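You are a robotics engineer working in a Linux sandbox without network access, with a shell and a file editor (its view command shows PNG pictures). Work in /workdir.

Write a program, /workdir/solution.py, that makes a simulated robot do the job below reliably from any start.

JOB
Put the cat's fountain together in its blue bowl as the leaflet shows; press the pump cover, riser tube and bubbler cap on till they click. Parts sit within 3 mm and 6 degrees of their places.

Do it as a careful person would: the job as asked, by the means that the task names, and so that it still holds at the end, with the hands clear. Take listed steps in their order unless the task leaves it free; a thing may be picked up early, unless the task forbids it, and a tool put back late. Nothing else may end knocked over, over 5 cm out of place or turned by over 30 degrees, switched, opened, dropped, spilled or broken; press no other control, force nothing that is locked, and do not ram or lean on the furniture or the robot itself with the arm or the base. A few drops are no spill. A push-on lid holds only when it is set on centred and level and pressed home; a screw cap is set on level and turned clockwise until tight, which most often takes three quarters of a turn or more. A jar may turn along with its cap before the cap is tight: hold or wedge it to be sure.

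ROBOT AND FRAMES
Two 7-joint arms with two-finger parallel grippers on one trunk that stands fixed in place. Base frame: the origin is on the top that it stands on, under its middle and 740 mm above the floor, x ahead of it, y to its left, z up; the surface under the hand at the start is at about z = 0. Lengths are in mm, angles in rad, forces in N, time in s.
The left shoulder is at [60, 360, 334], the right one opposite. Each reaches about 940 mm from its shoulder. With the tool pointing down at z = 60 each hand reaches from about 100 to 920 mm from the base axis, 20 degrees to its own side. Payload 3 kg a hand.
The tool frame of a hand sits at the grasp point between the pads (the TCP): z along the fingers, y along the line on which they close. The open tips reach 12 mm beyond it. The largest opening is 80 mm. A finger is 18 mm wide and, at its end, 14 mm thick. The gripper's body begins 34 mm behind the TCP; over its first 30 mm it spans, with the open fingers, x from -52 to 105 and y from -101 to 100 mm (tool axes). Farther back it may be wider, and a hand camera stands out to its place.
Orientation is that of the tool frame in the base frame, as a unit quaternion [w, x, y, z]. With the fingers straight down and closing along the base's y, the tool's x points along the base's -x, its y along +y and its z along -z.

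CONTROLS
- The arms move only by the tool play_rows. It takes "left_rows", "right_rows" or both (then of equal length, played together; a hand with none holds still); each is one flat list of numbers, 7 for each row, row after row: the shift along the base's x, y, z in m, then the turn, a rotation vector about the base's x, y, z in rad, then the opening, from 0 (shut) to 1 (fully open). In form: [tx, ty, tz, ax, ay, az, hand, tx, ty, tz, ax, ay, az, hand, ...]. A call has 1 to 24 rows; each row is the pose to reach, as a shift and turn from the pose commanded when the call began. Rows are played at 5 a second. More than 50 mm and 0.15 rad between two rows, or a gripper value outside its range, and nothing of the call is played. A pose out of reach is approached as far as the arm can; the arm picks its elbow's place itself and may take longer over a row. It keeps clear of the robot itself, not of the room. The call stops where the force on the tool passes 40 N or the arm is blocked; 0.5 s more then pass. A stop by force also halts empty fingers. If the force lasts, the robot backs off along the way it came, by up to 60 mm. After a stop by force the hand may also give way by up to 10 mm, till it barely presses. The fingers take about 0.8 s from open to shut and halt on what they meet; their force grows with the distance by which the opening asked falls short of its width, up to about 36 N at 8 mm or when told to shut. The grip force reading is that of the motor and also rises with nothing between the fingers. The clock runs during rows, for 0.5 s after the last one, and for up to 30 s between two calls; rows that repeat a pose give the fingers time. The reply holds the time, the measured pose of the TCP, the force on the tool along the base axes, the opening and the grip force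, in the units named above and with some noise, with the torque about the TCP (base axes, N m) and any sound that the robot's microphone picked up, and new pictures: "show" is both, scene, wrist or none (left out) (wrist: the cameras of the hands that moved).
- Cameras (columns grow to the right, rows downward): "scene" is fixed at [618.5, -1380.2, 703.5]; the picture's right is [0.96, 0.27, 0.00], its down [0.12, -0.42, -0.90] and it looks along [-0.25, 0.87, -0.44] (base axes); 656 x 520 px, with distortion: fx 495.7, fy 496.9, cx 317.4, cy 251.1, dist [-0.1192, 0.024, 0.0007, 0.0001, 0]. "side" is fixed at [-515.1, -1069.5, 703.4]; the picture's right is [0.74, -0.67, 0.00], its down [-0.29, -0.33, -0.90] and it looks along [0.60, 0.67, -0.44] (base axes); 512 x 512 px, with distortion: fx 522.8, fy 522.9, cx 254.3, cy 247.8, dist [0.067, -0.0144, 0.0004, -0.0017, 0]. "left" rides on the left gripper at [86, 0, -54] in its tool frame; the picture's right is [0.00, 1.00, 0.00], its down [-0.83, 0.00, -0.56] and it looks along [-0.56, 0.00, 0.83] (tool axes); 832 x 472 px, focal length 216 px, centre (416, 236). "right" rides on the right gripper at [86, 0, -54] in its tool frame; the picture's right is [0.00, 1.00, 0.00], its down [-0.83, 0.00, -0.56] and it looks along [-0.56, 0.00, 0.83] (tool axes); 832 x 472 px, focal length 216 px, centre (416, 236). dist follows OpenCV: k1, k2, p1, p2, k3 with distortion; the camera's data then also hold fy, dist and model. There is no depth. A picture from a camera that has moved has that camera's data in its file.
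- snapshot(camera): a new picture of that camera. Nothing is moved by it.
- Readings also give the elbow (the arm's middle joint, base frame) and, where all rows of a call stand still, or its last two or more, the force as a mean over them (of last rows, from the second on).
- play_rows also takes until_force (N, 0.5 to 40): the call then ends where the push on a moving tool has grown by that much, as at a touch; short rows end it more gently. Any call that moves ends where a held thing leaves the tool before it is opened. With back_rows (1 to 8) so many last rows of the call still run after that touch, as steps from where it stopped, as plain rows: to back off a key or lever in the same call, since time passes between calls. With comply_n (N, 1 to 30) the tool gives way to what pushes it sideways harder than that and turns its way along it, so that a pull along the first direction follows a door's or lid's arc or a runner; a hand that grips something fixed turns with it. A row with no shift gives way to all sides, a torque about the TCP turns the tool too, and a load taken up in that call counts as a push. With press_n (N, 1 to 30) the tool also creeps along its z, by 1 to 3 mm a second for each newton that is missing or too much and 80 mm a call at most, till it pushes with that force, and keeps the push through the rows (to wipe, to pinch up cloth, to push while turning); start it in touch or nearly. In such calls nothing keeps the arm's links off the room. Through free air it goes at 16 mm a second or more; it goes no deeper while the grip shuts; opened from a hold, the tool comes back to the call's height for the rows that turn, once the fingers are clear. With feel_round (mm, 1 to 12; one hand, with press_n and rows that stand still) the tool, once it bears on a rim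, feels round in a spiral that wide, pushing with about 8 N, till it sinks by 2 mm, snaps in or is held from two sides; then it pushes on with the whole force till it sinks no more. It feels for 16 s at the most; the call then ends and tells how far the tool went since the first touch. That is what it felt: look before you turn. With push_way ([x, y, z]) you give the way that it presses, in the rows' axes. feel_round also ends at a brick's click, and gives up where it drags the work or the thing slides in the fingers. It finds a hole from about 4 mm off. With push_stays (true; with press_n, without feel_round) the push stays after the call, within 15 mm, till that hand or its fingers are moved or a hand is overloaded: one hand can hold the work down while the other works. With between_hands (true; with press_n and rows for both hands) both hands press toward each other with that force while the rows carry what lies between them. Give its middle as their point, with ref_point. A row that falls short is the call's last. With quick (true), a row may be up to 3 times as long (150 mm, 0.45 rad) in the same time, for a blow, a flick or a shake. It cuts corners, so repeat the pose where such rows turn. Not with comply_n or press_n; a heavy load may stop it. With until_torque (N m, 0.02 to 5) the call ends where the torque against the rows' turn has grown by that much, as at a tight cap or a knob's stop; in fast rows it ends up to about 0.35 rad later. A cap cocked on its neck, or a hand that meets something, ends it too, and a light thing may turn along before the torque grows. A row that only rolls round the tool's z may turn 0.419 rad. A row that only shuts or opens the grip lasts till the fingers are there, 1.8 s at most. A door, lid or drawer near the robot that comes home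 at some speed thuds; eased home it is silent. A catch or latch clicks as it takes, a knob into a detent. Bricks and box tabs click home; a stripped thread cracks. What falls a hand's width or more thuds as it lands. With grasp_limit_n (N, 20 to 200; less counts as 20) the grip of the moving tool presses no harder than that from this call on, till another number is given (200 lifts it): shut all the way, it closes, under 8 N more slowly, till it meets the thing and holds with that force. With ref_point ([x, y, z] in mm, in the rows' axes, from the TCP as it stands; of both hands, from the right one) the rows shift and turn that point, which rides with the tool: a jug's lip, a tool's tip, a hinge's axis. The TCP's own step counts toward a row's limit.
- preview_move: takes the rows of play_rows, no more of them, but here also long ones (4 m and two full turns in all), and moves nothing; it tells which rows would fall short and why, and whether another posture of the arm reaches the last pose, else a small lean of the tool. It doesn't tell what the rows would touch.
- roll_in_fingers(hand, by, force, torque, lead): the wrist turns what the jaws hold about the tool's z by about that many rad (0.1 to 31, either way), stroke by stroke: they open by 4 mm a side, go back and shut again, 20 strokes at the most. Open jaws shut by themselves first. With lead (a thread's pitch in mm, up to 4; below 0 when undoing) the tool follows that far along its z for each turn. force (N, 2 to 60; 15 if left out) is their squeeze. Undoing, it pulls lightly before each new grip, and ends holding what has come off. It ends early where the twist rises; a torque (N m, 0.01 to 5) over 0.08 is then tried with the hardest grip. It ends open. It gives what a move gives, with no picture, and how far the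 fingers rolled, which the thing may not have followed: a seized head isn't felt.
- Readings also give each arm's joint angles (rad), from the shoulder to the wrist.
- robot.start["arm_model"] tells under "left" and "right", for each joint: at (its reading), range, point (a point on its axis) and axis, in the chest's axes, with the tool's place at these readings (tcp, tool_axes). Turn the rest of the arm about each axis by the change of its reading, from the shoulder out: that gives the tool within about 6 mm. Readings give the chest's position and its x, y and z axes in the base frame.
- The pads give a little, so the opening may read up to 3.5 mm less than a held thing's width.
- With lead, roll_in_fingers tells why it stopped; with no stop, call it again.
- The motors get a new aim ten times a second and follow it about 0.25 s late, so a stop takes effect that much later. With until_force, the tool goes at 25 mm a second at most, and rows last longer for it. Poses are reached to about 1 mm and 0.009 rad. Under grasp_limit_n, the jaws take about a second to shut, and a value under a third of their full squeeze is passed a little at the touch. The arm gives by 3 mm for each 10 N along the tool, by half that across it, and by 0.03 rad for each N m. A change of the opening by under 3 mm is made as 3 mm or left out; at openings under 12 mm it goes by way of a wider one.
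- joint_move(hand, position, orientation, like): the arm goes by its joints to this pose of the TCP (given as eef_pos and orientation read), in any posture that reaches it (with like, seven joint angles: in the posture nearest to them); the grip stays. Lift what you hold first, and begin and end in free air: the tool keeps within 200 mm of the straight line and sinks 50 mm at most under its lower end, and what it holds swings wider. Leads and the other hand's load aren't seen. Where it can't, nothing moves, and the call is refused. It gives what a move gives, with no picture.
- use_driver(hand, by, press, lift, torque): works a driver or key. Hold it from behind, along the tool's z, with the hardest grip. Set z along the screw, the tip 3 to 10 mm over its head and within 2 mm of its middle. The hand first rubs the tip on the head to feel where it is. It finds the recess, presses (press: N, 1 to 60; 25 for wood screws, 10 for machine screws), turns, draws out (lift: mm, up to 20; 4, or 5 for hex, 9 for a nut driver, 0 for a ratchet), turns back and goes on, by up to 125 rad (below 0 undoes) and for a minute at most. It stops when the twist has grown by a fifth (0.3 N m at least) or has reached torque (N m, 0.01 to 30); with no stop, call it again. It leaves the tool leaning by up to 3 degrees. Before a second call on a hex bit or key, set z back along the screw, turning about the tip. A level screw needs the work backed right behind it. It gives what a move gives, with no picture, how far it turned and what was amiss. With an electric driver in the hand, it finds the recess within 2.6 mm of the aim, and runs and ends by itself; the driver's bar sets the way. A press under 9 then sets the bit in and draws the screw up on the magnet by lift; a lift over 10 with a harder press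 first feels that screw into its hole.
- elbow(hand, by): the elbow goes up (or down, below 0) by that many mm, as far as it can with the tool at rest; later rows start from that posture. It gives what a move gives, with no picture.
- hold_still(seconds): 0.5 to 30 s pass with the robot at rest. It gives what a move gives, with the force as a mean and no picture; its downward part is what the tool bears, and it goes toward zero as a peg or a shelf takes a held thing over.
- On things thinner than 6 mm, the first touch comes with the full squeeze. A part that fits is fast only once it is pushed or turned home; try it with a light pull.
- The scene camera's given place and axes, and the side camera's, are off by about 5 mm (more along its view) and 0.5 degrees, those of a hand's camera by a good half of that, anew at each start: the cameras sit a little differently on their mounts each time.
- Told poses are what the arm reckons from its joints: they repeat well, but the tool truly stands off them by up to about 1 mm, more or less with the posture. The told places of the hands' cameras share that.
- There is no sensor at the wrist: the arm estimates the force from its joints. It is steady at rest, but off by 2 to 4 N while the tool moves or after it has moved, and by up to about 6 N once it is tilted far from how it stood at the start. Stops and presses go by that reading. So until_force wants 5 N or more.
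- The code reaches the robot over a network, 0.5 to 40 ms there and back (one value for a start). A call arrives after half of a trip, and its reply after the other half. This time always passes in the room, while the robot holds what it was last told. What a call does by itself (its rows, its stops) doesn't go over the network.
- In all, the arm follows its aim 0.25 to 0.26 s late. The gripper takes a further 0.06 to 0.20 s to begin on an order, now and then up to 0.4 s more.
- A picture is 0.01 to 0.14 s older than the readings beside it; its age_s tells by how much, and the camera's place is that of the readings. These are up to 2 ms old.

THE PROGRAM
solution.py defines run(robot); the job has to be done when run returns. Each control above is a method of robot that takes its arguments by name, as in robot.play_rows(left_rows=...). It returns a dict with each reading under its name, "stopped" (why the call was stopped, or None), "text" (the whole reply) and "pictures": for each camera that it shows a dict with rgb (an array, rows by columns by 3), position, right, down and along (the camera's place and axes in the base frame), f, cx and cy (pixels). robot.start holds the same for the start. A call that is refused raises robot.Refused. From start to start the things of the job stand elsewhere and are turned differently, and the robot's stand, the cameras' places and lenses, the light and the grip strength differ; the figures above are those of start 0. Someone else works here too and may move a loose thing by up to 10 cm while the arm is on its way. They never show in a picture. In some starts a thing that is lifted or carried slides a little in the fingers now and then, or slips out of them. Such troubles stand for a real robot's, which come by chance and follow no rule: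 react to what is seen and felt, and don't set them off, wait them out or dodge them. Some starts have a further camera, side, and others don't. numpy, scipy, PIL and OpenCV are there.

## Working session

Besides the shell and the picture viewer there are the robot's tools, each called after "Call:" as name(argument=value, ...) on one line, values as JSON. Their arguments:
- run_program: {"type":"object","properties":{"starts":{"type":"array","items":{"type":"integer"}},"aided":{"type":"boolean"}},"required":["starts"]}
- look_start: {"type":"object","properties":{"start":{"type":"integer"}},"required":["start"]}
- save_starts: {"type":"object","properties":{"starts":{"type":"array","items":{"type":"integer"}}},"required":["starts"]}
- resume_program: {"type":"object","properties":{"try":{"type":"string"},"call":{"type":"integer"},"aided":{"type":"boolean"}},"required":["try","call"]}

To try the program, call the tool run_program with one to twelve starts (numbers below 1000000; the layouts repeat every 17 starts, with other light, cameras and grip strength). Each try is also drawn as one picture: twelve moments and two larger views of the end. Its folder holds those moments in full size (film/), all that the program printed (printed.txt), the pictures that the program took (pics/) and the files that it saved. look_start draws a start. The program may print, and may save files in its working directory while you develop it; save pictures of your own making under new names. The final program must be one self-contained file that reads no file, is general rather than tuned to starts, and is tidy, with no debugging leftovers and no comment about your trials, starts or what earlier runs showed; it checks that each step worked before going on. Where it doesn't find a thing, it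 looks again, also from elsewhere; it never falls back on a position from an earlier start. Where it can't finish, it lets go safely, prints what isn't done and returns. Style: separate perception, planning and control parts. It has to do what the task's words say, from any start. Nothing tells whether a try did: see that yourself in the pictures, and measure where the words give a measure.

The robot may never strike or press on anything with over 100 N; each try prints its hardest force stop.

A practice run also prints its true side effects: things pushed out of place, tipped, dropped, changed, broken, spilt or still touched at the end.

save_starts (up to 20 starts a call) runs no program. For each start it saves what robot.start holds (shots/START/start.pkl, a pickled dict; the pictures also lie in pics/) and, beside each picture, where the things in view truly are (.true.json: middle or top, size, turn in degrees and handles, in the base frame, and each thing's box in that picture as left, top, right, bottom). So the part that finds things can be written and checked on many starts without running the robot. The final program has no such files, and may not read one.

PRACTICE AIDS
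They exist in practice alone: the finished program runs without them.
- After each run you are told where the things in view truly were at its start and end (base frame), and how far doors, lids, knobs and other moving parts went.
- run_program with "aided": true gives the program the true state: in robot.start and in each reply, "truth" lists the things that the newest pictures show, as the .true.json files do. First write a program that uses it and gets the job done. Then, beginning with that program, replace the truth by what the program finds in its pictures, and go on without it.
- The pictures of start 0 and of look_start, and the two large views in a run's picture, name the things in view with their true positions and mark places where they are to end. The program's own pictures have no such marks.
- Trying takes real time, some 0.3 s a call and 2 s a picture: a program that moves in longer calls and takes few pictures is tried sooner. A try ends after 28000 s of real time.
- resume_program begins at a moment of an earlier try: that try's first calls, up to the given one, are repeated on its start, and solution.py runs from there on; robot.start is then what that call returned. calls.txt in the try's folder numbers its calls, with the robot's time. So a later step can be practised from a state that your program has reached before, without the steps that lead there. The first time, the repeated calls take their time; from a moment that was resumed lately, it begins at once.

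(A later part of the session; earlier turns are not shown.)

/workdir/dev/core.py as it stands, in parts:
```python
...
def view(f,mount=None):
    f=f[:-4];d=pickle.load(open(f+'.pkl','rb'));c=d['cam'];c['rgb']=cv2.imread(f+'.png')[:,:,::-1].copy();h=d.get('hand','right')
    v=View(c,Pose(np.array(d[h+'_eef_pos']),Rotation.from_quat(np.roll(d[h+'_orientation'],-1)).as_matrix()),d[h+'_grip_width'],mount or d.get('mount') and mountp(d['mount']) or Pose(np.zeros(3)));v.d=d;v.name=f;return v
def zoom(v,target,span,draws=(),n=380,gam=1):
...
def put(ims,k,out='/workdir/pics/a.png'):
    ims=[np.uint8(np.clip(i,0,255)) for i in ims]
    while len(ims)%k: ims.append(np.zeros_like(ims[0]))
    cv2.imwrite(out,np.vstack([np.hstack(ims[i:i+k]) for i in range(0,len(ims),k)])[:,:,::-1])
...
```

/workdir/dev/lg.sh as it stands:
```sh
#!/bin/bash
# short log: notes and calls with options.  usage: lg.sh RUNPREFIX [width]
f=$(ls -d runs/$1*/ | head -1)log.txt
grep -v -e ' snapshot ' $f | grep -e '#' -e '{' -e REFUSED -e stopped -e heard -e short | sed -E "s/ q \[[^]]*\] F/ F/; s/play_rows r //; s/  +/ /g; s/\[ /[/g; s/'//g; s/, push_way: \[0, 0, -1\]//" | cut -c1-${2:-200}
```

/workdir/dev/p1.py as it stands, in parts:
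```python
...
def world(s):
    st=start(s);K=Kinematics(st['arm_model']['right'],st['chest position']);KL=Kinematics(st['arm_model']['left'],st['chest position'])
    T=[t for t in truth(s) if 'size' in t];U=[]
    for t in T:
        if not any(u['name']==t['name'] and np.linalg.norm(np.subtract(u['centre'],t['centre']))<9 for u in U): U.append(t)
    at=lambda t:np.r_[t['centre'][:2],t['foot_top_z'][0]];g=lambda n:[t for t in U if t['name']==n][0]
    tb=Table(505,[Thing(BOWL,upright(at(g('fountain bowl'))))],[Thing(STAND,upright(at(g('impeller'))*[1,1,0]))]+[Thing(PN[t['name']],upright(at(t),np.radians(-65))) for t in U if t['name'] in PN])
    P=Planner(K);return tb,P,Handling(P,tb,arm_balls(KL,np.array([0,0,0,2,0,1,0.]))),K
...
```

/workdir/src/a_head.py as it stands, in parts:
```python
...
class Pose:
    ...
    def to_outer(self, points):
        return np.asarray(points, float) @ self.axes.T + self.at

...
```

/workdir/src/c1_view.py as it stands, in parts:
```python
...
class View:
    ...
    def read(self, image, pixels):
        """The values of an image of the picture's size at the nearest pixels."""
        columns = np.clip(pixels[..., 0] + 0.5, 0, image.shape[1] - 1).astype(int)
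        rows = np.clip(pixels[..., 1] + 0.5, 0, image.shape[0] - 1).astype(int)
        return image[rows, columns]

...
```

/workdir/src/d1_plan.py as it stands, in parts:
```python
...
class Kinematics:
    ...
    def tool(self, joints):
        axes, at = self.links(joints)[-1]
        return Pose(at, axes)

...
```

Call:
run_program(starts=[1,3,4,14,16,12], aided=true)

```text
start 1: the program ran to its end; ended at 546 s after 379 calls; force stops 0; side effects: none; picture: runs/021_start1/film.png
truly, at the start (base frame, mm): fountain bowl middle [310.0, -350.0, 30.0], turned -90.0 degrees; pump motor middle [173.0, -330.0, 11.0], turned -95.0 degrees; impeller middle [144.0, -457.0, 18.0], turned -72.0 degrees; foam sleeve middle [221.0, -539.0, 13.0], turned -94.0 degrees; filter holder middle [375.0, -560.0, 11.0], turned -65.0 degrees; charcoal cartridge middle [168.0, -647.0, 8.0], turned -88.0 degrees; charcoal cartridge middle [219.0, -732.0, 8.0], turned -55.0 degrees; drinking disc middle [381.0, -145.0, 11.0], turned -98.0 degrees; spout cup middle [97.0, -115.0, 14.0], turned -128.0 degrees; pump cover middle [101.0, -193.0, 15.0], turned -116.0 degrees; riser tube middle [161.0, -573.0, 35.0], turned -73.0 degrees; bubbler cap middle [402.0, -719.0, 8.0], turned -67.0 degrees; fountain leaflet middle [604.0, -400.0, 133.0], turned -90.0 degrees
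truly, at the end (base frame, mm): fountain bowl middle [314.0, -353.0, 30.0], turned -77.0 degrees; pump motor middle [314.0, -353.0, 17.0], turned 67.0 degrees; impeller middle [314.0, -353.0, 25.0], turned 12.0 degrees; foam sleeve middle [313.0, -353.0, 19.0], turned -90.0 degrees; filter holder middle [314.0, -353.0, 47.0], turned 90.0 degrees; charcoal cartridge middle [314.0, -408.0, 47.0], turned -17.0 degrees; charcoal cartridge middle [314.0, -298.0, 47.0], turned -54.0 degrees; drinking disc middle [314.0, -353.0, 65.0], turned -158.0 degrees; spout cup middle [313.0, -353.0, 90.0], turned 172.0 degrees; pump cover middle [314.0, -353.0, 39.0], turned -161.0 degrees; riser tube middle [314.0, -353.0, 78.0], turned -28.0 degrees; bubbler cap middle [314.0, -353.0, 113.0], turned 99.0 degrees; yellow t-shirt middle [416.0, 261.0, 2.0], its own corners (two of the hem, then the upper outer ends) [[166.0, 398.0, 2.0], [207.0, 67.0, 2.0], [561.0, 24.0, 3.0], [499.0, 525.0, 3.0]], the middle of its top edge [617.0, 285.0, 2.0], 100% lying open; impeller stand middle [144.0, -457.0, 6.0], turned -72.0 degrees; fountain leaflet middle [604.0, -400.0, 133.0], turned -90.0 degrees; white clothespin middle [235.0, 15.0, 8.0], turned 14.0 degrees
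pump motor: the bowl is not where it was seen
impeller: the bowl is not where it was seen
spout cup: it is not where it was seen
The fountain is assembled.
real 695 s, robot 546 s

start 3: the program ran to its end; ended at 567 s after 397 calls; force stops 0; side effects: none; picture: runs/021_start3/film.png
truly, at the start (base frame, mm): fountain bowl middle [283.0, -348.0, 30.0], turned -91.0 degrees; pump motor middle [142.0, -267.0, 11.0], turned -112.0 degrees; impeller middle [147.0, -453.0, 18.0], turned -83.0 degrees; foam sleeve middle [225.0, -563.0, 13.0], turned -90.0 degrees; filter holder middle [375.0, -560.0, 11.0], turned -65.0 degrees; charcoal cartridge middle [154.0, -559.0, 8.0], turned -70.0 degrees; charcoal cartridge middle [204.0, -673.0, 8.0], turned -73.0 degrees; drinking disc middle [397.0, -120.0, 11.0], turned -97.0 degrees; spout cup middle [138.0, -138.0, 14.0], turned -116.0 degrees; pump cover middle [265.0, -123.0, 15.0], turned -103.0 degrees; riser tube middle [330.0, -722.0, 35.0], turned -93.0 degrees; bubbler cap middle [217.0, -738.0, 8.0], turned -74.0 degrees; white clothespin middle [235.0, 15.0, 8.0], turned 14.0 degrees
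truly, at the end (base frame, mm): fountain bowl middle [285.0, -349.0, 30.0], turned -83.0 degrees; impeller middle [285.0, -349.0, 25.0], turned 20.0 degrees; foam sleeve middle [284.0, -349.0, 19.0], turned -44.0 degrees; filter holder middle [285.0, -350.0, 47.0], turned 91.0 degrees; charcoal cartridge middle [286.0, -405.0, 47.0], turned -35.0 degrees; charcoal cartridge middle [284.0, -295.0, 47.0], turned -112.0 degrees; drinking disc middle [285.0, -348.0, 65.0], turned -52.0 degrees; spout cup middle [285.0, -348.0, 90.0], turned 109.0 degrees; pump cover middle [285.0, -349.0, 39.0], turned -117.0 degrees; riser tube middle [285.0, -349.0, 78.0], turned 162.0 degrees; bubbler cap middle [285.0, -349.0, 113.0], turned -134.0 degrees; yellow t-shirt middle [416.0, 261.0, 2.0], its own corners (two of the hem, then the upper outer ends) [[166.0, 398.0, 2.0], [207.0, 67.0, 2.0], [561.0, 24.0, 3.0], [499.0, 525.0, 3.0]], the middle of its top edge [617.0, 285.0, 2.0], 100% lying open; impeller stand middle [147.0, -453.0, 6.0], turned -83.0 degrees; fountain leaflet middle [603.0, -408.0, 133.0], turned -90.0 degrees; white clothespin middle [235.0, 15.0, 8.0], turned 14.0 degrees; folded blue t-shirt middle [448.0, 672.0, 31.0], turned -89.0 degrees
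pump motor: the bowl is not where it was seen
pump motor: it is not where it was seen
The fountain is assembled.
real 751 s, robot 567 s

start 4: the program ran to its end; ended at 583 s after 434 calls; force stops 0; side effects: wj bubbler on the floor; picture: runs/021_start4/film.png
truly, at the start (base frame, mm): fountain bowl middle [310.0, -350.0, 30.0], turned -90.0 degrees; pump motor middle [269.0, -221.0, 11.0], turned -97.0 degrees; impeller middle [143.0, -429.0, 18.0], turned -124.0 degrees; foam sleeve middle [222.0, -570.0, 13.0], turned -95.0 degrees; filter holder middle [375.0, -560.0, 11.0], turned -65.0 degrees; charcoal cartridge middle [149.0, -549.0, 8.0], turned -73.0 degrees; charcoal cartridge middle [148.0, -724.0, 8.0], turned -120.0 degrees; drinking disc middle [392.0, -137.0, 11.0], turned -86.0 degrees; spout cup middle [220.0, -71.0, 14.0], turned -93.0 degrees; pump cover middle [233.0, -164.0, 15.0], turned -102.0 degrees; riser tube middle [328.0, -719.0, 35.0], turned -89.0 degrees; bubbler cap middle [303.0, -775.0, 8.0], turned -75.0 degrees; fountain leaflet middle [604.0, -414.0, 133.0], turned -90.0 degrees; white clothespin middle [235.0, 15.0, 8.0], turned 14.0 degrees
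truly, at the end (base frame, mm): fountain bowl middle [310.0, -351.0, 30.0], turned -86.0 degrees; pump motor middle [309.0, -351.0, 17.0], turned 177.0 degrees; impeller middle [309.0, -351.0, 25.0], turned -145.0 degrees; foam sleeve middle [309.0, -352.0, 19.0], turned -46.0 degrees; filter holder middle [310.0, -351.0, 47.0], turned -90.0 degrees; charcoal cartridge middle [310.0, -296.0, 47.0], turned 22.0 degrees; charcoal cartridge middle [310.0, -406.0, 47.0], turned -11.0 degrees; drinking disc middle [309.0, -351.0, 65.0], turned -72.0 degrees; spout cup middle [309.0, -351.0, 90.0], turned 28.0 degrees; pump cover middle [309.0, -351.0, 39.0], turned -165.0 degrees; riser tube middle [309.0, -351.0, 78.0], turned -180.0 degrees; bubbler cap middle [1468.0, -902.0, -728.0], turned -37.0 degrees; yellow t-shirt middle [416.0, 261.0, 2.0], its own corners (two of the hem, then the upper outer ends) [[166.0, 398.0, 2.0], [207.0, 67.0, 2.0], [561.0, 24.0, 3.0], [499.0, 525.0, 3.0]], the middle of its top edge [617.0, 285.0, 2.0], 100% lying open; fountain leaflet middle [604.0, -414.0, 133.0], turned -90.0 degrees; impeller stand middle [143.0, -429.0, 6.0], turned -124.0 degrees; white clothespin middle [235.0, 15.0, 8.0], turned 14.0 degrees
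bubbler cap: the right arm was stopped on its way: stopped (right hand): the held thing left the tool; the commanded pose is now the measured one
bubbler cap: it is not to be seen
bubbler cap: it is not to be seen
bubbler cap: it is not to be seen
bubbler cap: it is not to be seen
bubbler cap: it is not to be seen
bubbler cap: it is not to be seen
Not done: bubbler cap
real 757 s, robot 583 s

start 14: the program ran to its end; ended at 764 s after 550 calls; force stops 1, the hardest at 48 N; side effects: none; picture: runs/021_start14/film.png
truly, at the start (base frame, mm): fountain bowl middle [310.0, -350.0, 30.0], turned -90.0 degrees; pump motor middle [154.0, -266.0, 11.0], turned -105.0 degrees; impeller middle [152.0, -415.0, 18.0], turned -96.0 degrees; foam sleeve middle [203.0, -546.0, 13.0], turned -100.0 degrees; filter holder middle [375.0, -560.0, 11.0], turned -65.0 degrees; charcoal cartridge middle [194.0, -631.0, 8.0], turned -87.0 degrees; charcoal cartridge middle [105.0, -701.0, 8.0], turned -107.0 degrees; drinking disc middle [378.0, -125.0, 11.0], turned -83.0 degrees; spout cup middle [111.0, -103.0, 14.0], turned -91.0 degrees; pump cover middle [207.0, -198.0, 15.0], turned -56.0 degrees; riser tube middle [212.0, -701.0, 35.0], turned -109.0 degrees; bubbler cap middle [222.0, -764.0, 8.0], turned -108.0 degrees; fountain leaflet middle [604.0, -403.0, 133.0], turned -90.0 degrees; white clothespin middle [235.0, 15.0, 8.0], turned 14.0 degrees
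truly, at the end (base frame, mm): fountain bowl middle [313.0, -352.0, 30.0], turned -85.0 degrees; foam sleeve middle [313.0, -352.0, 19.0], turned -45.0 degrees; filter holder middle [313.0, -352.0, 47.0], turned -90.0 degrees; charcoal cartridge middle [314.0, -296.0, 47.0], turned -97.0 degrees; charcoal cartridge middle [313.0, -406.0, 47.0], turned 3.0 degrees; drinking disc middle [313.0, -352.0, 65.0], turned -68.0 degrees; spout cup middle [314.0, -352.0, 90.0], turned -31.0 degrees; pump cover middle [314.0, -352.0, 39.0], turned -117.0 degrees; riser tube middle [314.0, -352.0, 78.0], turned 176.0 degrees; bubbler cap middle [314.0, -352.0, 113.0], turned -153.0 degrees; yellow t-shirt middle [416.0, 261.0, 2.0], its own corners (two of the hem, then the upper outer ends) [[166.0, 398.0, 2.0], [207.0, 67.0, 2.0], [561.0, 24.0, 3.0], [499.0, 525.0, 3.0]], the middle of its top edge [617.0, 285.0, 2.0], 100% lying open; fountain leaflet middle [604.0, -403.0, 133.0], turned -90.0 degrees; impeller stand middle [152.0, -415.0, 6.0], turned -96.0 degrees; white clothespin middle [235.0, 15.0, 8.0], turned 14.0 degrees; folded blue t-shirt middle [448.0, 672.0, 31.0], turned -89.0 degrees; folded green t-shirt middle [446.0, 675.0, 10.0], turned -91.0 degrees
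pump motor: the bowl is not where it was seen
impeller: the bowl is not where it was seen
foam sleeve: it does not sit in its place
foam sleeve: it does not go into its seat
foam sleeve: the right arm was stopped on its way: stopped (right hand): the held thing left the tool; the commanded pose is now the measured one
foam sleeve: the right arm was stopped on its way: stopped (right hand): the held thing left the tool; the commanded pose is now the measured one
The fountain is assembled.
real 1066 s, robot 764 s

start 16: the program ran to its end; ended at 603 s after 409 calls; force stops 0; side effects: none; picture: runs/021_start16/film.png
truly, at the start (base frame, mm): fountain bowl middle [310.0, -350.0, 30.0], turned -90.0 degrees; pump motor middle [167.0, -311.0, 11.0], turned -119.0 degrees; impeller middle [152.0, -414.0, 18.0], turned -108.0 degrees; foam sleeve middle [225.0, -563.0, 13.0], turned -90.0 degrees; filter holder middle [375.0, -560.0, 11.0], turned -65.0 degrees; charcoal cartridge middle [155.0, -561.0, 8.0], turned -111.0 degrees; charcoal cartridge middle [166.0, -668.0, 8.0], turned -111.0 degrees; drinking disc middle [375.0, -140.0, 11.0], turned -91.0 degrees; spout cup middle [147.0, -149.0, 14.0], turned -73.0 degrees; pump cover middle [253.0, -128.0, 15.0], turned -90.0 degrees; riser tube middle [229.0, -669.0, 35.0], turned -112.0 degrees; bubbler cap middle [358.0, -793.0, 8.0], turned -118.0 degrees; fountain leaflet middle [604.0, -400.0, 133.0], turned -90.0 degrees; impeller stand middle [152.0, -414.0, 6.0], turned -108.0 degrees
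truly, at the end (base frame, mm): fountain bowl middle [312.0, -352.0, 30.0], turned -69.0 degrees; pump motor middle [313.0, -351.0, 17.0], turned 30.0 degrees; impeller middle [313.0, -352.0, 25.0], turned -43.0 degrees; foam sleeve middle [312.0, -351.0, 19.0], turned -75.0 degrees; filter holder middle [312.0, -351.0, 47.0], turned -90.0 degrees; charcoal cartridge middle [312.0, -296.0, 47.0], turned -31.0 degrees; charcoal cartridge middle [313.0, -406.0, 47.0], turned -16.0 degrees; drinking disc middle [313.0, -352.0, 65.0], turned -91.0 degrees; spout cup middle [313.0, -351.0, 90.0], turned -148.0 degrees; pump cover middle [313.0, -351.0, 39.0], turned -122.0 degrees; riser tube middle [313.0, -351.0, 78.0], turned 112.0 degrees; bubbler cap middle [313.0, -351.0, 113.0], turned -179.0 degrees; yellow t-shirt middle [416.0, 261.0, 2.0], its own corners (two of the hem, then the upper outer ends) [[166.0, 398.0, 2.0], [207.0, 67.0, 2.0], [561.0, 24.0, 3.0], [499.0, 525.0, 3.0]], the middle of its top edge [617.0, 285.0, 2.0], 100% lying open; fountain leaflet middle [604.0, -400.0, 133.0], turned -90.0 degrees; impeller stand middle [152.0, -414.0, 6.0], turned -108.0 degrees; white clothespin middle [235.0, 15.0, 8.0], turned 14.0 degrees
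pump motor: the bowl is not where it was seen
impeller: the bowl is not where it was seen
pump cover: the bowl is not where it was seen
The fountain is assembled.
real 779 s, robot 603 s

start 12: the program ran to its end; ended at 452 s after 324 calls; force stops 0; side effects: none; picture: runs/021_start12/film.png
truly, at the start (base frame, mm): fountain bowl middle [312.0, -346.0, 30.0], turned -89.0 degrees; pump motor middle [179.0, -295.0, 11.0], turned -69.0 degrees; impeller middle [197.0, -480.0, 18.0], turned -86.0 degrees; foam sleeve middle [225.0, -563.0, 13.0], turned -90.0 degrees; filter holder middle [375.0, -560.0, 11.0], turned -65.0 degrees; charcoal cartridge middle [143.0, -654.0, 8.0], turned -121.0 degrees; charcoal cartridge middle [175.0, -751.0, 8.0], turned -65.0 degrees; drinking disc middle [367.0, -126.0, 11.0], turned -91.0 degrees; spout cup middle [136.0, -82.0, 14.0], turned -105.0 degrees; riser tube middle [168.0, -581.0, 35.0], turned -80.0 degrees; bubbler cap middle [390.0, -725.0, 8.0], turned -87.0 degrees; fountain leaflet middle [604.0, -400.0, 133.0], turned -90.0 degrees; impeller stand middle [197.0, -480.0, 6.0], turned -86.0 degrees
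truly, at the end (base frame, mm): fountain bowl middle [319.0, -350.0, 30.0], turned -92.0 degrees; foam sleeve middle [318.0, -350.0, 19.0], turned -47.0 degrees; filter holder middle [319.0, -349.0, 47.0], turned -91.0 degrees; charcoal cartridge middle [319.0, -403.0, 47.0], turned 54.0 degrees; charcoal cartridge middle [320.0, -294.0, 47.0], turned -63.0 degrees; drinking disc middle [320.0, -350.0, 65.0], turned -155.0 degrees; spout cup middle [320.0, -350.0, 90.0], turned -119.0 degrees; riser tube middle [319.0, -350.0, 78.0], turned -5.0 degrees; bubbler cap middle [319.0, -350.0, 113.0], turned 95.0 degrees; yellow t-shirt middle [416.0, 261.0, 2.0], its own corners (two of the hem, then the upper outer ends) [[166.0, 398.0, 2.0], [207.0, 67.0, 2.0], [561.0, 24.0, 3.0], [499.0, 525.0, 3.0]], the middle of its top edge [617.0, 285.0, 2.0], 100% lying open; impeller stand middle [197.0, -480.0, 6.0], turned -86.0 degrees; fountain leaflet middle [604.0, -400.0, 133.0], turned -90.0 degrees; white clothespin middle [235.0, 15.0, 8.0], turned 14.0 degrees; folded blue t-shirt middle [448.0, 672.0, 31.0], turned -89.0 degrees; folded green t-shirt middle [446.0, 675.0, 10.0], turned -91.0 degrees
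pump motor: it is not where it was seen
The fountain is assembled.
real 615 s, robot 452 s
```

```bash
cd /workdir; mkdir -p old/src_021; cp src/*.py old/src_021/; dev/lg.sh 021_start4 230 | grep -v 'route [0-9]' | grep -A22 '===== cap' | head -40; grep -n -B8 -A2 'left the tool' runs/021_start4/log.txt | cut -c1-260
```

```text
 # fitting ===== cap [304.1 -775.7 -0. ] tilt0.0 s0.82 lean 0 h -135 165 roll 0 put [309. -352. 105.] q [-0.19 0.6 -0.73 2.36 0.92 0.49 0.67] [1.64 -0.17 -1.49 2.67 2.8 -0.52 0.71]
 # confirm cap [303.1 -776.1 -0. ] tilt0.0 s0.89 T[303.0, -775.0] z0.0 t0
274 t 402.6 [303.3, -776.5, 13.1] F [-0.9, -0.4, 0.4] w 36.4 0.1 {until_force: 10} 
275 t 403.5 [303.3, -776.5, 13.2] F [-0.9, -0.3, 0.7] w 23.2 29.1 {grasp_limit_n: 40} 
279 joint_move REFUSED it found no way there; nothing moved [1.32 0.14 -1.51 2.76 1.92 -0. 0.67]
280 joint_move r t 410.2 [326.9, -593.0, 107.1] F [0.2, -0.8, -0.7] w 0.0 19.9 stopped (right hand): the held thing left the tool; the commanded pose is now the measured [stopped (right hand): the held thing left the tool; the com
 # !!!!! TROUBLE the right arm was stopped on its way: stopped (right hand): the held thing left the tool; the commanded pose is now the measured one | last: cap [303.1 -776.1 -0. ] tilt0.0 s0.89; cap [303.1 -776.1 -0. ] tilt0.0 s
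281 t 411.1 [326.5, -592.8, 116.8] F [-0.2, -0.1, -0.7] w 0.0 20.6 {until_force: 15} 
283 joint_move r t 414.1 [318.9, -634.5, 153.5] F [-0.9, -0.7, 0.7] w 80.0 0.1 [heard: thud, thud]
 # inventory stand [143.9 -430.7 0. ] tilt0.0 s0.74
 # inventory stand [143.9 -430.7 0. ] tilt0.0 s0.74
 # !!!!! TROUBLE it is not to be seen | last: cap [474.7 278. -0. ] tilt0.0 s0.28; cap [472. 262.8 0. ] tilt0.0 s0.00
307 t 441.4 [118.5, -796.2, 197.4] F [-1.3, 0.8, 0.4] w 80.0 0.0 {until_force: 15} 
 # inventory stand [143.9 -430.7 0. ] tilt0.0 s0.74
 # inventory stand [143.9 -430.7 0. ] tilt0.0 s0.74
 # !!!!! TROUBLE it is not to be seen | last: cap [472.4 277.8 -0. ] tilt0.0 s0.22; cap [472. 262.4 0. ] tilt0.0 s0.00
332 t 468.6 [117.7, -796.6, 197.3] F [0.0, 1.0, 1.4] w 80.0 0.2 {until_force: 15} 
 # inventory stand [143.9 -430.7 0. ] tilt0.0 s0.74
 # inventory stand [143.9 -430.7 0. ] tilt0.0 s0.74
 # !!!!! TROUBLE it is not to be seen | last: cap [473.7 277.4 -0. ] tilt0.0 s0.22; cap [471.9 262.5 0. ] tilt0.0 s0.00
357 t 496.9 [118.0, -796.2, 197.0] F [-0.3, 1.8, 0.0] w 80.0 0.1 {until_force: 15} 
 # inventory stand [143.9 -430.7 0. ] tilt0.0 s0.74
 # inventory stand [143.9 -430.7 0. ] tilt0.0 s0.74
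395-   # confirm cap [ 303.1 -776.1   -0. ] tilt0.0 s0.89 T[303.0, -775.0] z0.0 t0
396-274 play_rows r t 402.6 [303.3, -776.5, 13.1] q [-0.26, 0.66, -0.65, 2.33, 0.98, 0.46, 0.63] F [-0.9, -0.4, 0.4] w 36.4 0.1 {'until_force': 10}  
397-275 play_rows r t 403.5 [303.3, -776.5, 13.2] q [-0.26, 0.66, -0.65, 2.33, 0.98, 0.46, 0.63] F [-0.9, -0.3, 0.7] w 23.2 29.1 {'grasp_limit_n': 40}  
398-276 play_rows r t 405.6 [301.9, -776.2, 39.2] q [-0.2, 0.59, -0.72, 2.36, 0.91, 0.48, 0.68] F [0.2, 1.9, -0.8] w 23.2 28.7   
399-   # route 2 True
400-277 joint_move r t 407.4 [307.8, -692.2, 82.9] q [0.39, 0.49, -1.12, 2.61, 0.94, 0.48, 0.66] F [0.3, 0.0, -1.2] w 23.2 29.0   
401-278 joint_move r t 409.1 [293.2, -597.3, 98.0] q [1.0, 0.44, -1.53, 2.85, 1.03, 0.51, 0.63] F [0.2, -1.3, 0.5] w 23.2 29.6   
402-279 joint_move REFUSED it found no way there; nothing moved [ 1.32  0.14 -1.51  2.76  1.92 -0.    0.67]
403:280 joint_move r t 410.2 [326.9, -593.0, 107.1] q [1.07, 0.37, -1.54, 2.83, 1.19, 0.41, 0.63] F [0.2, -0.8, -0.7] w 0.0 19.9  stopped (right hand): the held thing left the tool; the commanded pose is now the measured ['stopped (right hand): the held thing 
404:   # !!!!! TROUBLE the right arm was stopped on its way: stopped (right hand): the held thing left the tool; the commanded pose is now the measured one | last: cap [ 303.1 -776.1   -0. ] tilt0.0 s0.89; cap [ 303.1 -776.1   -0. ] tilt0.0 s0.89
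405-281 play_rows r t 411.1 [326.5, -592.8, 116.8] q [1.16, 0.41, -1.64, 2.84, 1.17, 0.46, 0.66] F [-0.2, -0.1, -0.7] w 0.0 20.6 {'until_force': 15}  
406-282 play_rows r t 412.6 [326.4, -592.7, 116.6] q [1.16, 0.41, -1.64, 2.84, 1.17, 0.46, 0.66] F [-0.2, -0.2, -0.8] w 80.0 0.1   
```

```bash
cd /workdir; dev/lg.sh 021_start14 250 | grep -v 'route [0-9]' | sed -n '/===== sleev/,/===== tube/p' | head -90
```

```text
 # fitting ===== sleev [203.8 -545.1 -0. ] tilt0.0 s0.79 lean 0 h 165 -150 roll 0 put [314. -351. 6.] q [-1.15 0.27 0.41 2.72 2.58 -0.21 0.06] [-0.7 0.22 0.88 2.66 2.66 -0.38 0.1 ]
 # confirm sleev [203.8 -544.7 -0. ] tilt0.0 s0.81 T[203.0, -546.0] z0.0 t0
194 t 288.7 [203.7, -544.9, 24.1] F [-0.1, 0.3, 1.7] w 66.7 0.1 {until_force: 10} 
195 t 289.6 [203.7, -544.9, 24.1] F [-0.3, 0.4, 1.9] w 48.6 2.4 {grasp_limit_n: 40} stopped in row 1 (right hand): the held thing left the tool; the commanded pose is now the 
 # watch_held sleev in grip [-0. 0. 0.] [0. -0.] s0.18 0.17
 # aim [314.5 -350.5 6.1] | bowl [314.5 -350.5 0.1] tilt0.0 s0.62; bowl [314.5 -350.5 0.1] tilt0.0 s0.62
200 t 297.2 [313.9, -351.1, 43.5] F [-0.3, 0.3, 0.3] w 51.0 0.1 {until_force: 10} 
 # watch_held sleev in grip [-0. 0. 0.] [0. -0.] s0.16 0.22
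 # aim [314.1 -350.6 5.8] | bowl [314.1 -350.6 -0.2] tilt0.0 s0.61; bowl [314.1 -350.6 -0.1] tilt0.0 s0.61
203 t 300.3 [313.7, -350.3, 28.1] F [0.1, 0.9, 1.2] w 51.0 0.0 {until_force: 15} 
 # !!!!! TROUBLE it does not sit in its place | last: bowl [314.3 -350.6 -0.5] tilt0.0 s0.66; bowl [314.3 -350.6 -0.5] tilt0.0 s0.66
210 t 308.9 [309.7, -346.7, 132.7] F [-0.2, 0.1, 0.4] w 62.9 0.0 {until_force: 15} 
 # inventory disc [377.1 -123.4 0. ] tilt0.0 s0.81; holde [375. -558.9 -0. ] tilt0.0 s0.78; cup [110.8 -102.8 -0. ] tilt0.0 s0.90; cap [222.7 -762. -0. ] tilt0.0 s0.81; tube [212. -700.1 0. ] tilt0.0 s0.80; stand [152.7 -414.6 -0. ] tilt0.0 s0.73; ca
 # fitting ===== sleev [204.2 -541.9 -0. ] tilt0.0 s0.79 lean 0 h 165 -150 roll 0 put [314. -351. 6.] q [-1.14 0.27 0.42 2.73 2.56 -0.2 0.1 ] [-0.7 0.22 0.88 2.66 2.66 -0.38 0.1 ]
 # confirm sleev [205. -541.7 -0.3] tilt0.0 s0.80 T[205.0, -543.0] z0.0 t0
229 t 337.2 [206.2, -541.5, 23.7] F [0.2, 0.6, 0.0] w 67.1 0.0 {until_force: 10} 
230 t 338.2 [206.2, -541.4, 23.8] F [-0.2, 0.9, 0.3] w 49.5 2.1 {grasp_limit_n: 40} stopped in row 1 (right hand): the held thing left the tool; the commanded pose is now the 
 # watch_held sleev in grip [2.99 -0.72 -1.05] [-2.84 0.04] s0.52 0.44
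 # aim [314.3 -350.4 5.8] | bowl [314.3 -350.4 -0.2] tilt0.0 s0.61; bowl [314.3 -350.4 -0.2] tilt0.0 s0.61
236 t 347.2 [316.1, -350.6, 45.4] F [-0.2, -0.8, 0.6] w 51.9 13.7 {until_force: 10} 
 # watch_held sleev in grip [-2.38 -0.81 1.99] [-1.07 -0.02] s0.73 0.72
 # aim [314.1 -350.4 6. ] | bowl [314.1 -350.4 -0. ] tilt0.0 s0.62; bowl [314.1 -350.4 -0. ] tilt0.0 s0.62
239 t 350.6 [312.2, -352.3, 32.1] F [0.4, 1.7, 1.0] w 54.1 24.0 {until_force: 15} stopped in row 7 (right hand): the force on the tool changed by as much as was asked; the 
 # watch_held sleev in grip [-6.15 -0.76 4.01] [3.67 0.02] s0.65 0.39
 # aim [314.2 -350.6 6.3] | bowl [314.2 -350.6 0.3] tilt0.0 s0.57; bowl [314.2 -350.6 0.3] tilt0.0 s0.57
243 t 354.5 [309.7, -354.3, 32.6] F [-0.3, -0.2, 1.2] w 53.9 24.0 {until_force: 15} stopped in row 7 (right hand): the force on the tool changed by as much as was asked; the 
 # watch_held sleev in grip [-6.15 -0.76 4.01] [3.67 0.02] s0.23 0.31
 # aim [314.3 -350.4 6. ] | bowl [314.3 -350.4 0. ] tilt0.0 s0.50; bowl [314.3 -350.4 0. ] tilt0.0 s0.50
247 t 358.5 [309.3, -353.6, 32.0] F [0.2, 0.5, 1.8] w 53.9 23.5 {until_force: 15} stopped in row 7 (right hand): the force on the tool changed by as much as was asked; the 
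 # watch_held sleev in grip [-6.15 -0.76 4.01] [3.67 0.02] s0.28 0.28
 # aim [314.2 -350.4 5.9] | bowl [314.2 -350.4 -0.1] tilt0.0 s0.51; bowl [314.2 -350.4 -0.1] tilt0.0 s0.51
251 t 362.6 [312.1, -352.3, 30.9] F [-0.1, 0.1, 1.4] w 53.9 23.9 {until_force: 15} stopped in row 7 (right hand): the force on the tool changed by as much as was asked; the 
 # watch_held sleev in grip [-6.15 -0.76 4.01] [3.67 0.02] s0.33 0.41
 # aim [314.1 -350.3 6. ] | bowl [314.1 -350.3 -0. ] tilt0.0 s0.53; bowl [314.1 -350.3 -0. ] tilt0.0 s0.53
255 t 366.2 [311.0, -354.2, 31.4] F [-0.5, 1.2, 1.9] w 53.9 22.6 {until_force: 15} stopped in row 6 (right hand): the force on the tool changed by as much as was asked; the 
 # watch_held sleev in grip [-7.74 -0.74 6.81] [7.48 0.09] s0.31 0.43
 # aim [314.3 -350.5 5.9] | bowl [314.3 -350.5 -0.1] tilt0.0 s0.51; bowl [314.3 -350.5 -0.1] tilt0.0 s0.51
259 t 370.7 [309.7, -353.2, 30.8] F [-1.5, 0.6, 1.3] w 53.9 22.4 {until_force: 15} stopped in row 7 (right hand): the force on the tool changed by as much as was asked; the 
 # watch_held sleev in grip [-7.74 -0.74 6.81] [7.48 0.09] s0.25 0.24
 # aim [314.3 -350.5 6.1] | bowl [314.3 -350.5 0.1] tilt0.0 s0.49; bowl [314.3 -350.5 0.1] tilt0.0 s0.49
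263 t 374.2 [308.6, -354.4, 31.0] F [1.4, 2.3, 0.4] w 53.9 22.9 {until_force: 15} stopped in row 5 (right hand): the force on the tool changed by as much as was asked; the 
 # watch_held sleev in grip [-7.74 -0.74 6.81] [7.48 0.09] s0.24 0.22
 # aim [314.5 -350.3 5.9] | bowl [314.5 -350.3 -0.1] tilt0.0 s0.59; bowl [314.5 -350.3 -0.1] tilt0.0 s0.59
267 t 378.2 [313.7, -350.7, 27.7] F [0.1, 0.2, 0.5] w 53.7 22.6 {until_force: 15} stopped in row 7 (right hand): the force on the tool passed its limit at 48 N (the reading 
 # !!!!! TROUBLE it does not go into its seat | last: bowl [314.5 -350.3 -0.1] tilt0.0 s0.59; bowl [314.5 -350.3 -0.1] tilt0.0 s0.59
269 t 382.5 [314.3, -350.3, 109.8] F [-1.1, 0.3, -0.3] w 53.7 22.4 {until_force: 15} 
 # watch_held sleev in grip [-7.11 -0.86 5.89] [7.21 -0.13] s0.68 0.68
273 t 386.9 [200.9, -541.7, 28.4] F [-0.7, 0.1, -0.2] w 53.7 22.2 {until_force: 10} 
274 t 388.9 [199.6, -541.5, 21.4] F [-1.4, -0.6, -0.4] w 53.7 22.4 {until_force: 6} stopped in row 6 (right hand): the force on the tool changed by as much as was asked; the 
 # inventory disc [377.1 -123.4 0. ] tilt0.0 s0.81; holde [375. -558.9 -0. ] tilt0.0 s0.78; cup [110.8 -102.8 -0. ] tilt0.0 s0.90; cap [222.7 -762. -0. ] tilt0.0 s0.81; tube [212. -700.1 0. ] tilt0.0 s0.80; stand [152.7 -414.6 -0. ] tilt0.0 s0.73; ca
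 # fitting ===== sleev [198.7 -540.8 -0. ] tilt0.0 s0.80 lean 0 h 165 -150 roll 0 put [314. -350. 6.] q [-1.15 0.26 0.42 2.74 2.56 -0.19 0.1 ] [-0.7 0.22 0.88 2.66 2.66 -0.38 0.1 ]
 # confirm sleev [199.1 -540.4 -0.2] tilt0.0 s0.78 T[199.0, -541.0] z0.0 t0
295 t 417.5 [200.3, -540.1, 24.3] F [0.3, 0.5, 0.3] w 66.7 0.1 {until_force: 10} 
296 t 418.6 [200.3, -540.1, 24.4] F [0.2, 0.4, 0.2] w 51.3 2.4 {grasp_limit_n: 40} 
298 joint_move r t 421.4 [311.7, -493.4, 86.8] F [-1.4, 0.8, 0.5] w 51.3 2.3 stopped (right hand): the held thing left the tool; the commanded pose is now the measured [stopped (right hand): the held thing left the tool; the commanded pose is now the
 # !!!!! TROUBLE the right arm was stopped on its way: stopped (right hand): the held thing left the tool; the commanded pose is now the measured one | last: sleev [199.1 -540.4 -0.2] tilt0.0 s0.78; sleev [199.1 -540.4 -0.2] tilt0.0 s0.78
299 t 423.6 [309.6, -495.3, 109.6] F [0.5, 0.2, 0.1] w 51.3 2.6 {until_force: 15} 
300 joint_move r t 424.5 [307.3, -498.4, 107.8] F [-0.1, 1.4, 0.2] w 51.0 1.6 stopped (right hand): the held thing left the tool; the commanded pose is now the measured [stopped (right hand): the held thing left the tool; the commanded pose is now th
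 # !!!!! TROUBLE the right arm was stopped on its way: stopped (right hand): the held thing left the tool; the commanded pose is now the measured one | last: sleev [199.1 -540.4 -0.2] tilt0.0 s0.78; sleev [199.1 -540.4 -0.2] tilt0.0 s0.78
301 t 425.4 [307.3, -498.3, 117.3] F [0.5, 1.1, 0.3] w 51.0 1.8 {until_force: 15} 
 # watch_held sleev in grip [0.12 -1.16 -1.48] [-1.43 0.04] s0.70 0.71
304 t 428.0 [198.7, -541.4, 34.6] F [0.0, -0.2, 1.9] w 51.0 1.9 {until_force: 10} 
305 t 429.5 [198.2, -541.3, 25.7] F [0.4, -0.6, 2.7] w 51.0 1.5 {until_force: 6} 
 # inventory sleev [198.9 -540.3 -0. ] tilt0.0 s1.00; disc [377.1 -123.4 0. ] tilt0.0 s0.81; holde [375. -558.9 -0. ] tilt0.0 s0.78; cup [110.8 -102.8 -0. ] tilt0.0 s0.90; cap [222.7 -762. -0. ] tilt0.0 s0.81; tube [212. -700.1 0. ] tilt0.0 s0.80; st
 # fitting ===== sleev [198.9 -540.3 -0. ] tilt0.0 s1.00 lean 0 h 165 -150 roll 0 put [314. -350. 6.] q [-1.15 0.26 0.42 2.74 2.56 -0.19 0.1 ] [-0.7 0.22 0.88 2.66 2.66 -0.38 0.1 ]
 # confirm sleev [197.3 -540.2 0.1] tilt0.0 s0.80 T[197.0, -541.0] z0.0 t0
327 t 460.9 [196.1, -541.2, 23.8] F [-1.9, 0.9, 0.1] w 67.1 0.1 {until_force: 10} 
328 t 461.9 [196.3, -540.8, 23.6] F [-1.5, 1.8, 1.6] w 49.5 1.6 {grasp_limit_n: 40} stopped in row 1 (right hand): the held thing left the tool; the commanded pose is now the 
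 # watch_held sleev in grip [-1.19 -0.8 0.29] [-2.27 0.48] s0.54 0.54
 # aim [313.5 -350.7 6.1] | bowl [313.5 -350.7 0.1] tilt0.0 s0.63; bowl [313.5 -350.7 0.1] tilt0.0 s0.63
334 t 469.6 [312.0, -352.5, 43.9] F [0.3, 0.4, 0.9] w 51.7 11.6 {until_force: 10} 
 # watch_held sleev in grip [-5.22 -0.73 2.72] [-0.88 0.33] s0.68 0.68
 # aim [313.4 -350.8 6.1] | bowl [313.4 -350.8 0.1] tilt0.0 s0.60; bowl [313.4 -350.8 0.1] tilt0.0 s0.60
337 t 472.9 [309.0, -354.5, 32.0] F [-1.4, 1.2, 0.6] w 52.8 18.0 {until_force: 15} stopped in row 6 (right hand): the force on the tool changed by as much as was asked; the 
 # watch_held sleev in grip [-8.66 -0.84 4.28] [5.23 0.46] s0.63 0.27
 # aim [313.4 -350.7 5.9] | bowl [313.4 -350.7 -0.1] tilt0.0 s0.58; bowl [313.4 -350.7 -0.1] tilt0.0 s0.58
341 t 476.9 [307.0, -354.8, 31.4] F [-0.7, 0.4, 1.7] w 52.8 17.3 {until_force: 15} stopped in row 8 (right hand): the force on the tool changed by as much as was asked; the 
 # watch_held sleev in grip [-8.66 -0.84 4.28] [5.23 0.46] s0.27 0.29
 # aim [313.5 -350.5 6. ] | bowl [313.5 -350.5 0. ] tilt0.0 s0.46; bowl [313.5 -350.5 0. ] tilt0.0 s0.47
345 t 480.6 [307.3, -354.5, 31.4] F [-0.5, 1.4, 1.8] w 52.8 17.4 {until_force: 15} stopped in row 6 (right hand): the force on the tool changed by as much as was asked; the 
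 # watch_held sleev in grip [-8.66 -0.84 4.28] [5.23 0.46] s0.30 0.23
 # aim [313.5 -350.5 5.9] | bowl [313.5 -350.5 -0.1] tilt0.0 s0.47; bowl [313.5 -350.5 -0.1] tilt0.0 s0.47
349 t 484.6 [308.8, -353.8, 30.9] F [0.7, 1.5, 0.8] w 52.8 17.7 {until_force: 15} stopped in row 8 (right hand): the force on the tool changed by as much as was asked; the 
 # watch_held sleev in grip [-8.66 -0.84 4.28] [5.23 0.46] s0.28 0.31
 # aim [313.4 -350.7 5.8] | bowl [313.4 -350.7 -0.2] tilt0.0 s0.47; bowl [313.4 -350.7 -0.2] tilt0.0 s0.47
353 t 488.5 [309.0, -354.4, 31.2] F [0.6, 3.9, 3.1] w 52.8 17.6 {until_force: 15} stopped in row 7 (right hand): the force on the tool changed by as much as was asked; the 
 # watch_held sleev in grip [-8.66 -0.84 4.28] [5.23 0.46] s0.30 0.32
 # aim [313.4 -350.7 5.8] | bowl [313.4 -350.7 -0.2] tilt0.0 s0.50; bowl [313.4 -350.7 -0.2] tilt0.0 s0.50
357 t 492.3 [308.2, -353.5, 30.9] F [-0.3, 0.1, 1.6] w 52.8 17.7 {until_force: 15} stopped in row 7 (right hand): the force on the tool changed by as much as was asked; the 
 # watch_held sleev in grip [-8.66 -0.84 4.28] [5.23 0.46] s0.28 0.32
```

```bash
cd /workdir; ls runs/021_start14/ | grep -i 'sleeve.png' | tr '\n' ' '; cat > dev/z1.py <<'E'
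exec(open('/workdir/dev/core.py').read())
run=sys.argv[1]; ims=[]
for n in sys.argv[3:]:
    f=glob.glob(f'/workdir/runs/{run}/s{int(n):03d}_*.png')[0]; v=view(f)
    im=zoom(v,v.tool.to_outer((0,0,8)),float(sys.argv[2]),n=330,gam=0.6); cv2.putText(im,f'{n} w{v.opening}',(5,15),0,0.5,(255,0,0),1); ims.append(im)
    T=[t for t in v.d['truth'] or [] if 'foam' in t['name']]
    print(n,v.tool.at,v.opening,v.d['right_gripper_force'],[(t['centre'],t.get('size'),t.get('tilt'),t.get('foot_top_z')) for t in T])
put(ims,4)
E
python3 dev/z1.py 021_start14 110 228 235 237 240 244 333 335 338
```

```text
s193_fetch_sleeve.png s199_aim_sleeve.png s201_aim_sleeve.png s206_check_seated_sleeve.png s209_look_from_sleeve.png s215_look_from_sleeve.png s217_look_from_sleeve.png s219_look_from_sleeve.png s221_look_from_sleeve.png s223_look_from_sleeve.png s228_fetch_sleeve.png s235_aim_sleeve.png s237_aim_sleeve.png s241_aim_sleeve.png s245_aim_sleeve.png s249_aim_sleeve.png s253_aim_sleeve.png s257_aim_sleeve.png s261_aim_sleeve.png s265_aim_sleeve.png s272_set_down_sleeve.png s281_look_from_sleeve.png s283_look_from_sleeve.png s285_look_from_sleeve.png s287_look_from_sleeve.png s289_look_from_sleeve.png s294_fetch_sleeve.png s303_set_down_sleeve.png s312_look_from_sleeve.png s314_look_from_sleeve.png s316_look_from_sleeve.png s318_look_from_sleeve.png s320_look_from_sleeve.png s326_fetch_sleeve.png s333_aim_sleeve.png s335_aim_sleeve.png s339_aim_sleeve.png s343_aim_sleeve.png s347_aim_sleeve.png s351_aim_sleeve.png s355_aim_sleeve.png s359_aim_sleeve.png s363_aim_sleeve.png s368_check_seated_sleeve.png 228 [ 203.9 -541.4   49.5] 67.1 0.2 [([205.0, -543.0, 13.0], [55.0, 55.0, 26.0], 0, [0.0, 26.0])]
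235 [ 314.2 -350.4   92.9] 49.5 2.4 [([313.0, -351.0, 82.0], [55.0, 55.0, 26.0], 0, [69.0, 95.0])]
237 [ 316.1 -350.6   45.4] 51.9 13.7 [([316.0, -351.0, 34.0], [55.0, 55.0, 26.0], 3, [20.0, 49.0])]Traceback (most recent call last):
  File "/workdir/dev/z1.py", line 4, in <module>
    f=glob.glob(f'/workdir/runs/{run}/s{int(n):03d}_*.png')[0]; v=view(f)
      ~~~~~~~~~~~~~~~~~~~~~~~~~~~~~~~~~~~~~~~~~~~~~~~~~~~~~^^^
IndexError: list index out of range
```

View /workdir/pics/a.png

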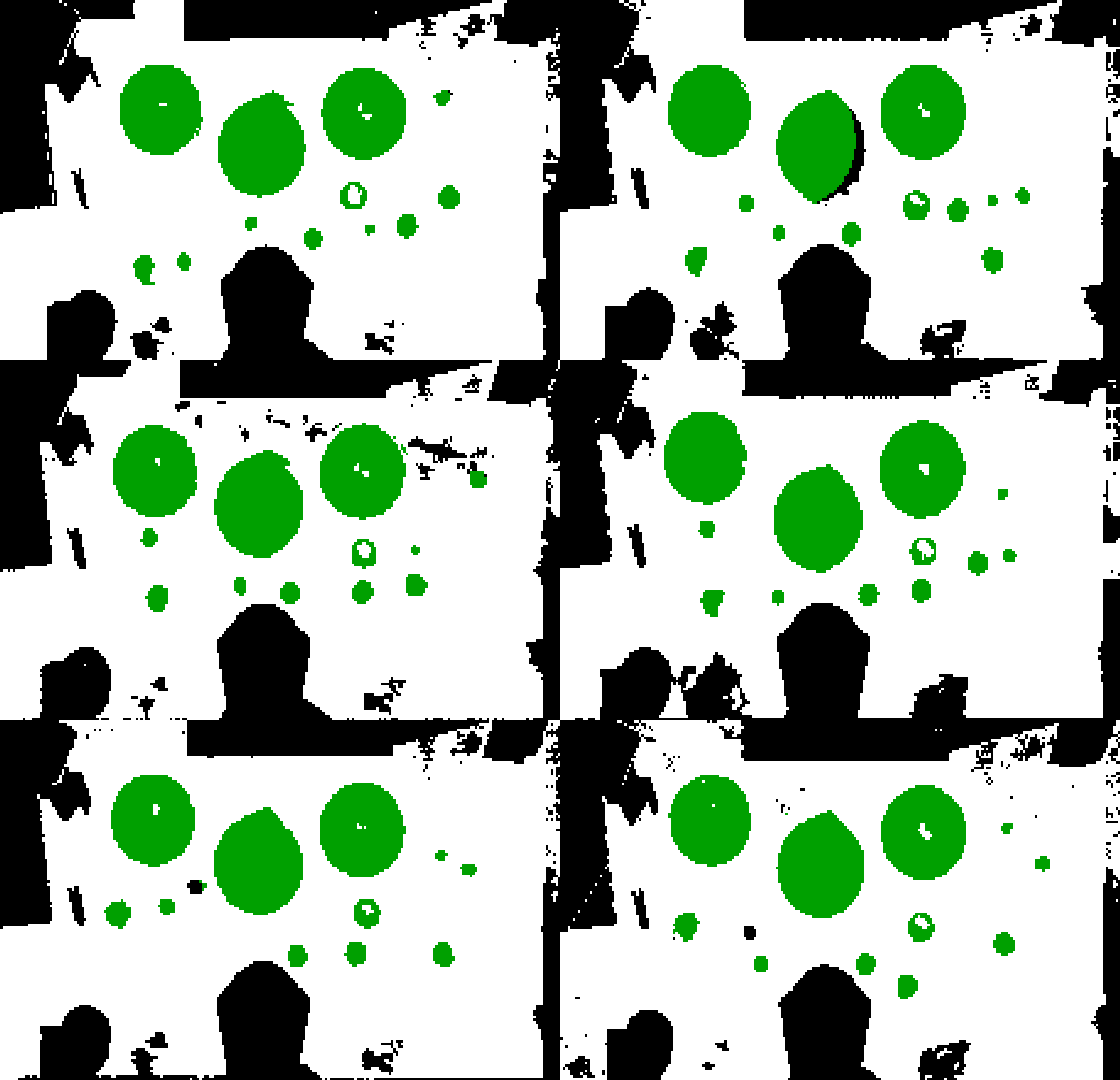

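```bash
cd /workdir; python3 dev/z1.py 021_start14 110 228 235 237 241 272 303 333 335
```

```text
228 [ 203.9 -541.4   49.5] 67.1 0.2 [([205.0, -543.0, 13.0], [55.0, 55.0, 26.0], 0, [0.0, 26.0])]
235 [ 314.2 -350.4   92.9] 49.5 2.4 [([313.0, -351.0, 82.0], [55.0, 55.0, 26.0], 0, [69.0, 95.0])]
237 [ 316.1 -350.6   45.4] 51.9 13.7 [([316.0, -351.0, 34.0], [55.0, 55.0, 26.0], 3, [20.0, 49.0])]
241 [ 312.5 -352.4   41.7] 54.1 24.6 [([312.0, -353.0, 31.0], [55.0, 55.0, 26.0], 5, [16.0, 47.0])]
272 [ 204.  -541.1   49.3] 53.7 22.7 [([204.0, -541.0, 41.0], [55.0, 55.0, 26.0], 7, [24.0, 58.0])]
303 [ 198.7 -541.    49.5] 51.0 1.6 [([197.0, -541.0, 36.0], [55.0, 55.0, 26.0], 0, [23.0, 49.0])]
333 [ 314.8 -350.2   92.9] 49.5 0.9 [([316.0, -350.0, 82.0], [55.0, 55.0, 26.0], 0, [69.0, 95.0])]
335 [ 312.  -352.5   43.9] 51.7 11.6 [([314.0, -352.0, 33.0], [55.0, 55.0, 26.0], 2, [19.0, 48.0])]
```

View /workdir/pics/a.png

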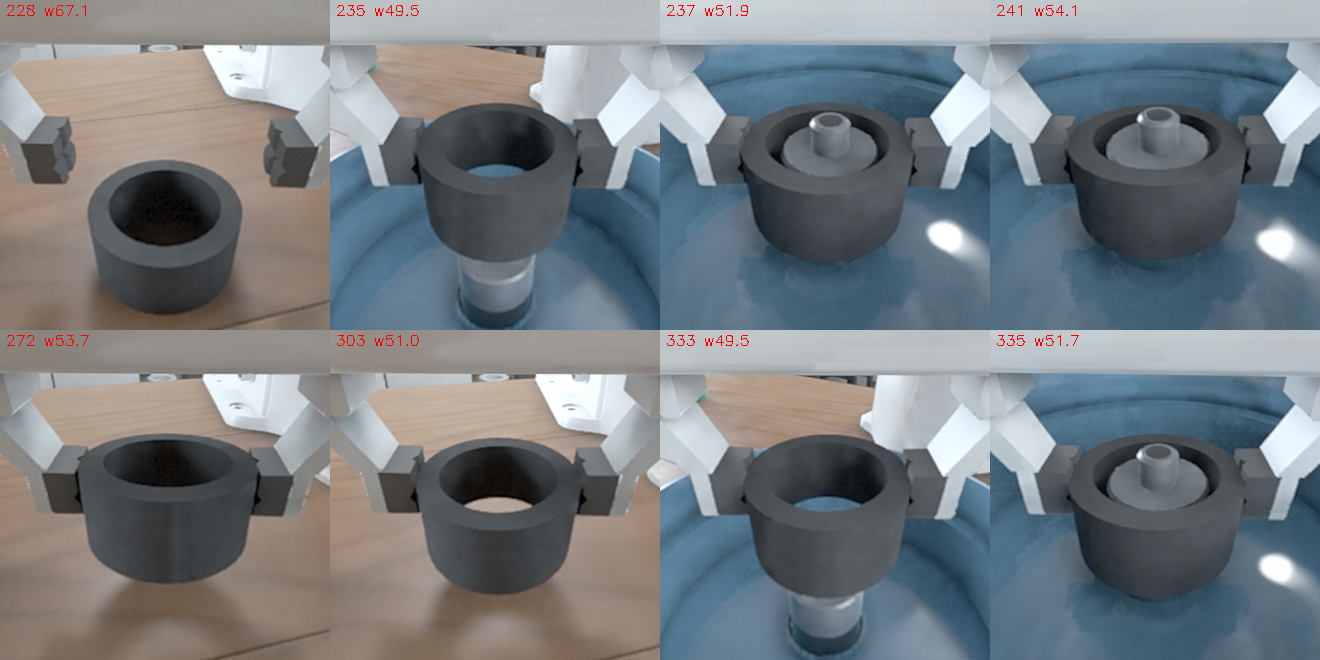

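```bash
cd /workdir; for r in 019_start0 019_start6 020_start9 021_start1 021_start3 021_start4 021_start16 021_start12; do echo == $r; dev/lg.sh $r/ 170 2>/dev/null| grep -v 'route [0-9]' | sed -n '/===== sleev/,/===== tube/p' | grep -v -e '# aim' -e ===== -e confirm | sed -E 's/ F \[[^]]*\]//; s/stopped in row [0-9]* \(right hand\): the//; s/force on the tool changed.*/FORCE/'| head -11; done
```

```text
== 019_start0
== 019_start6
== 020_start9
== 021_start1
== 021_start3
== 021_start4
== 021_start16
== 021_start12
```

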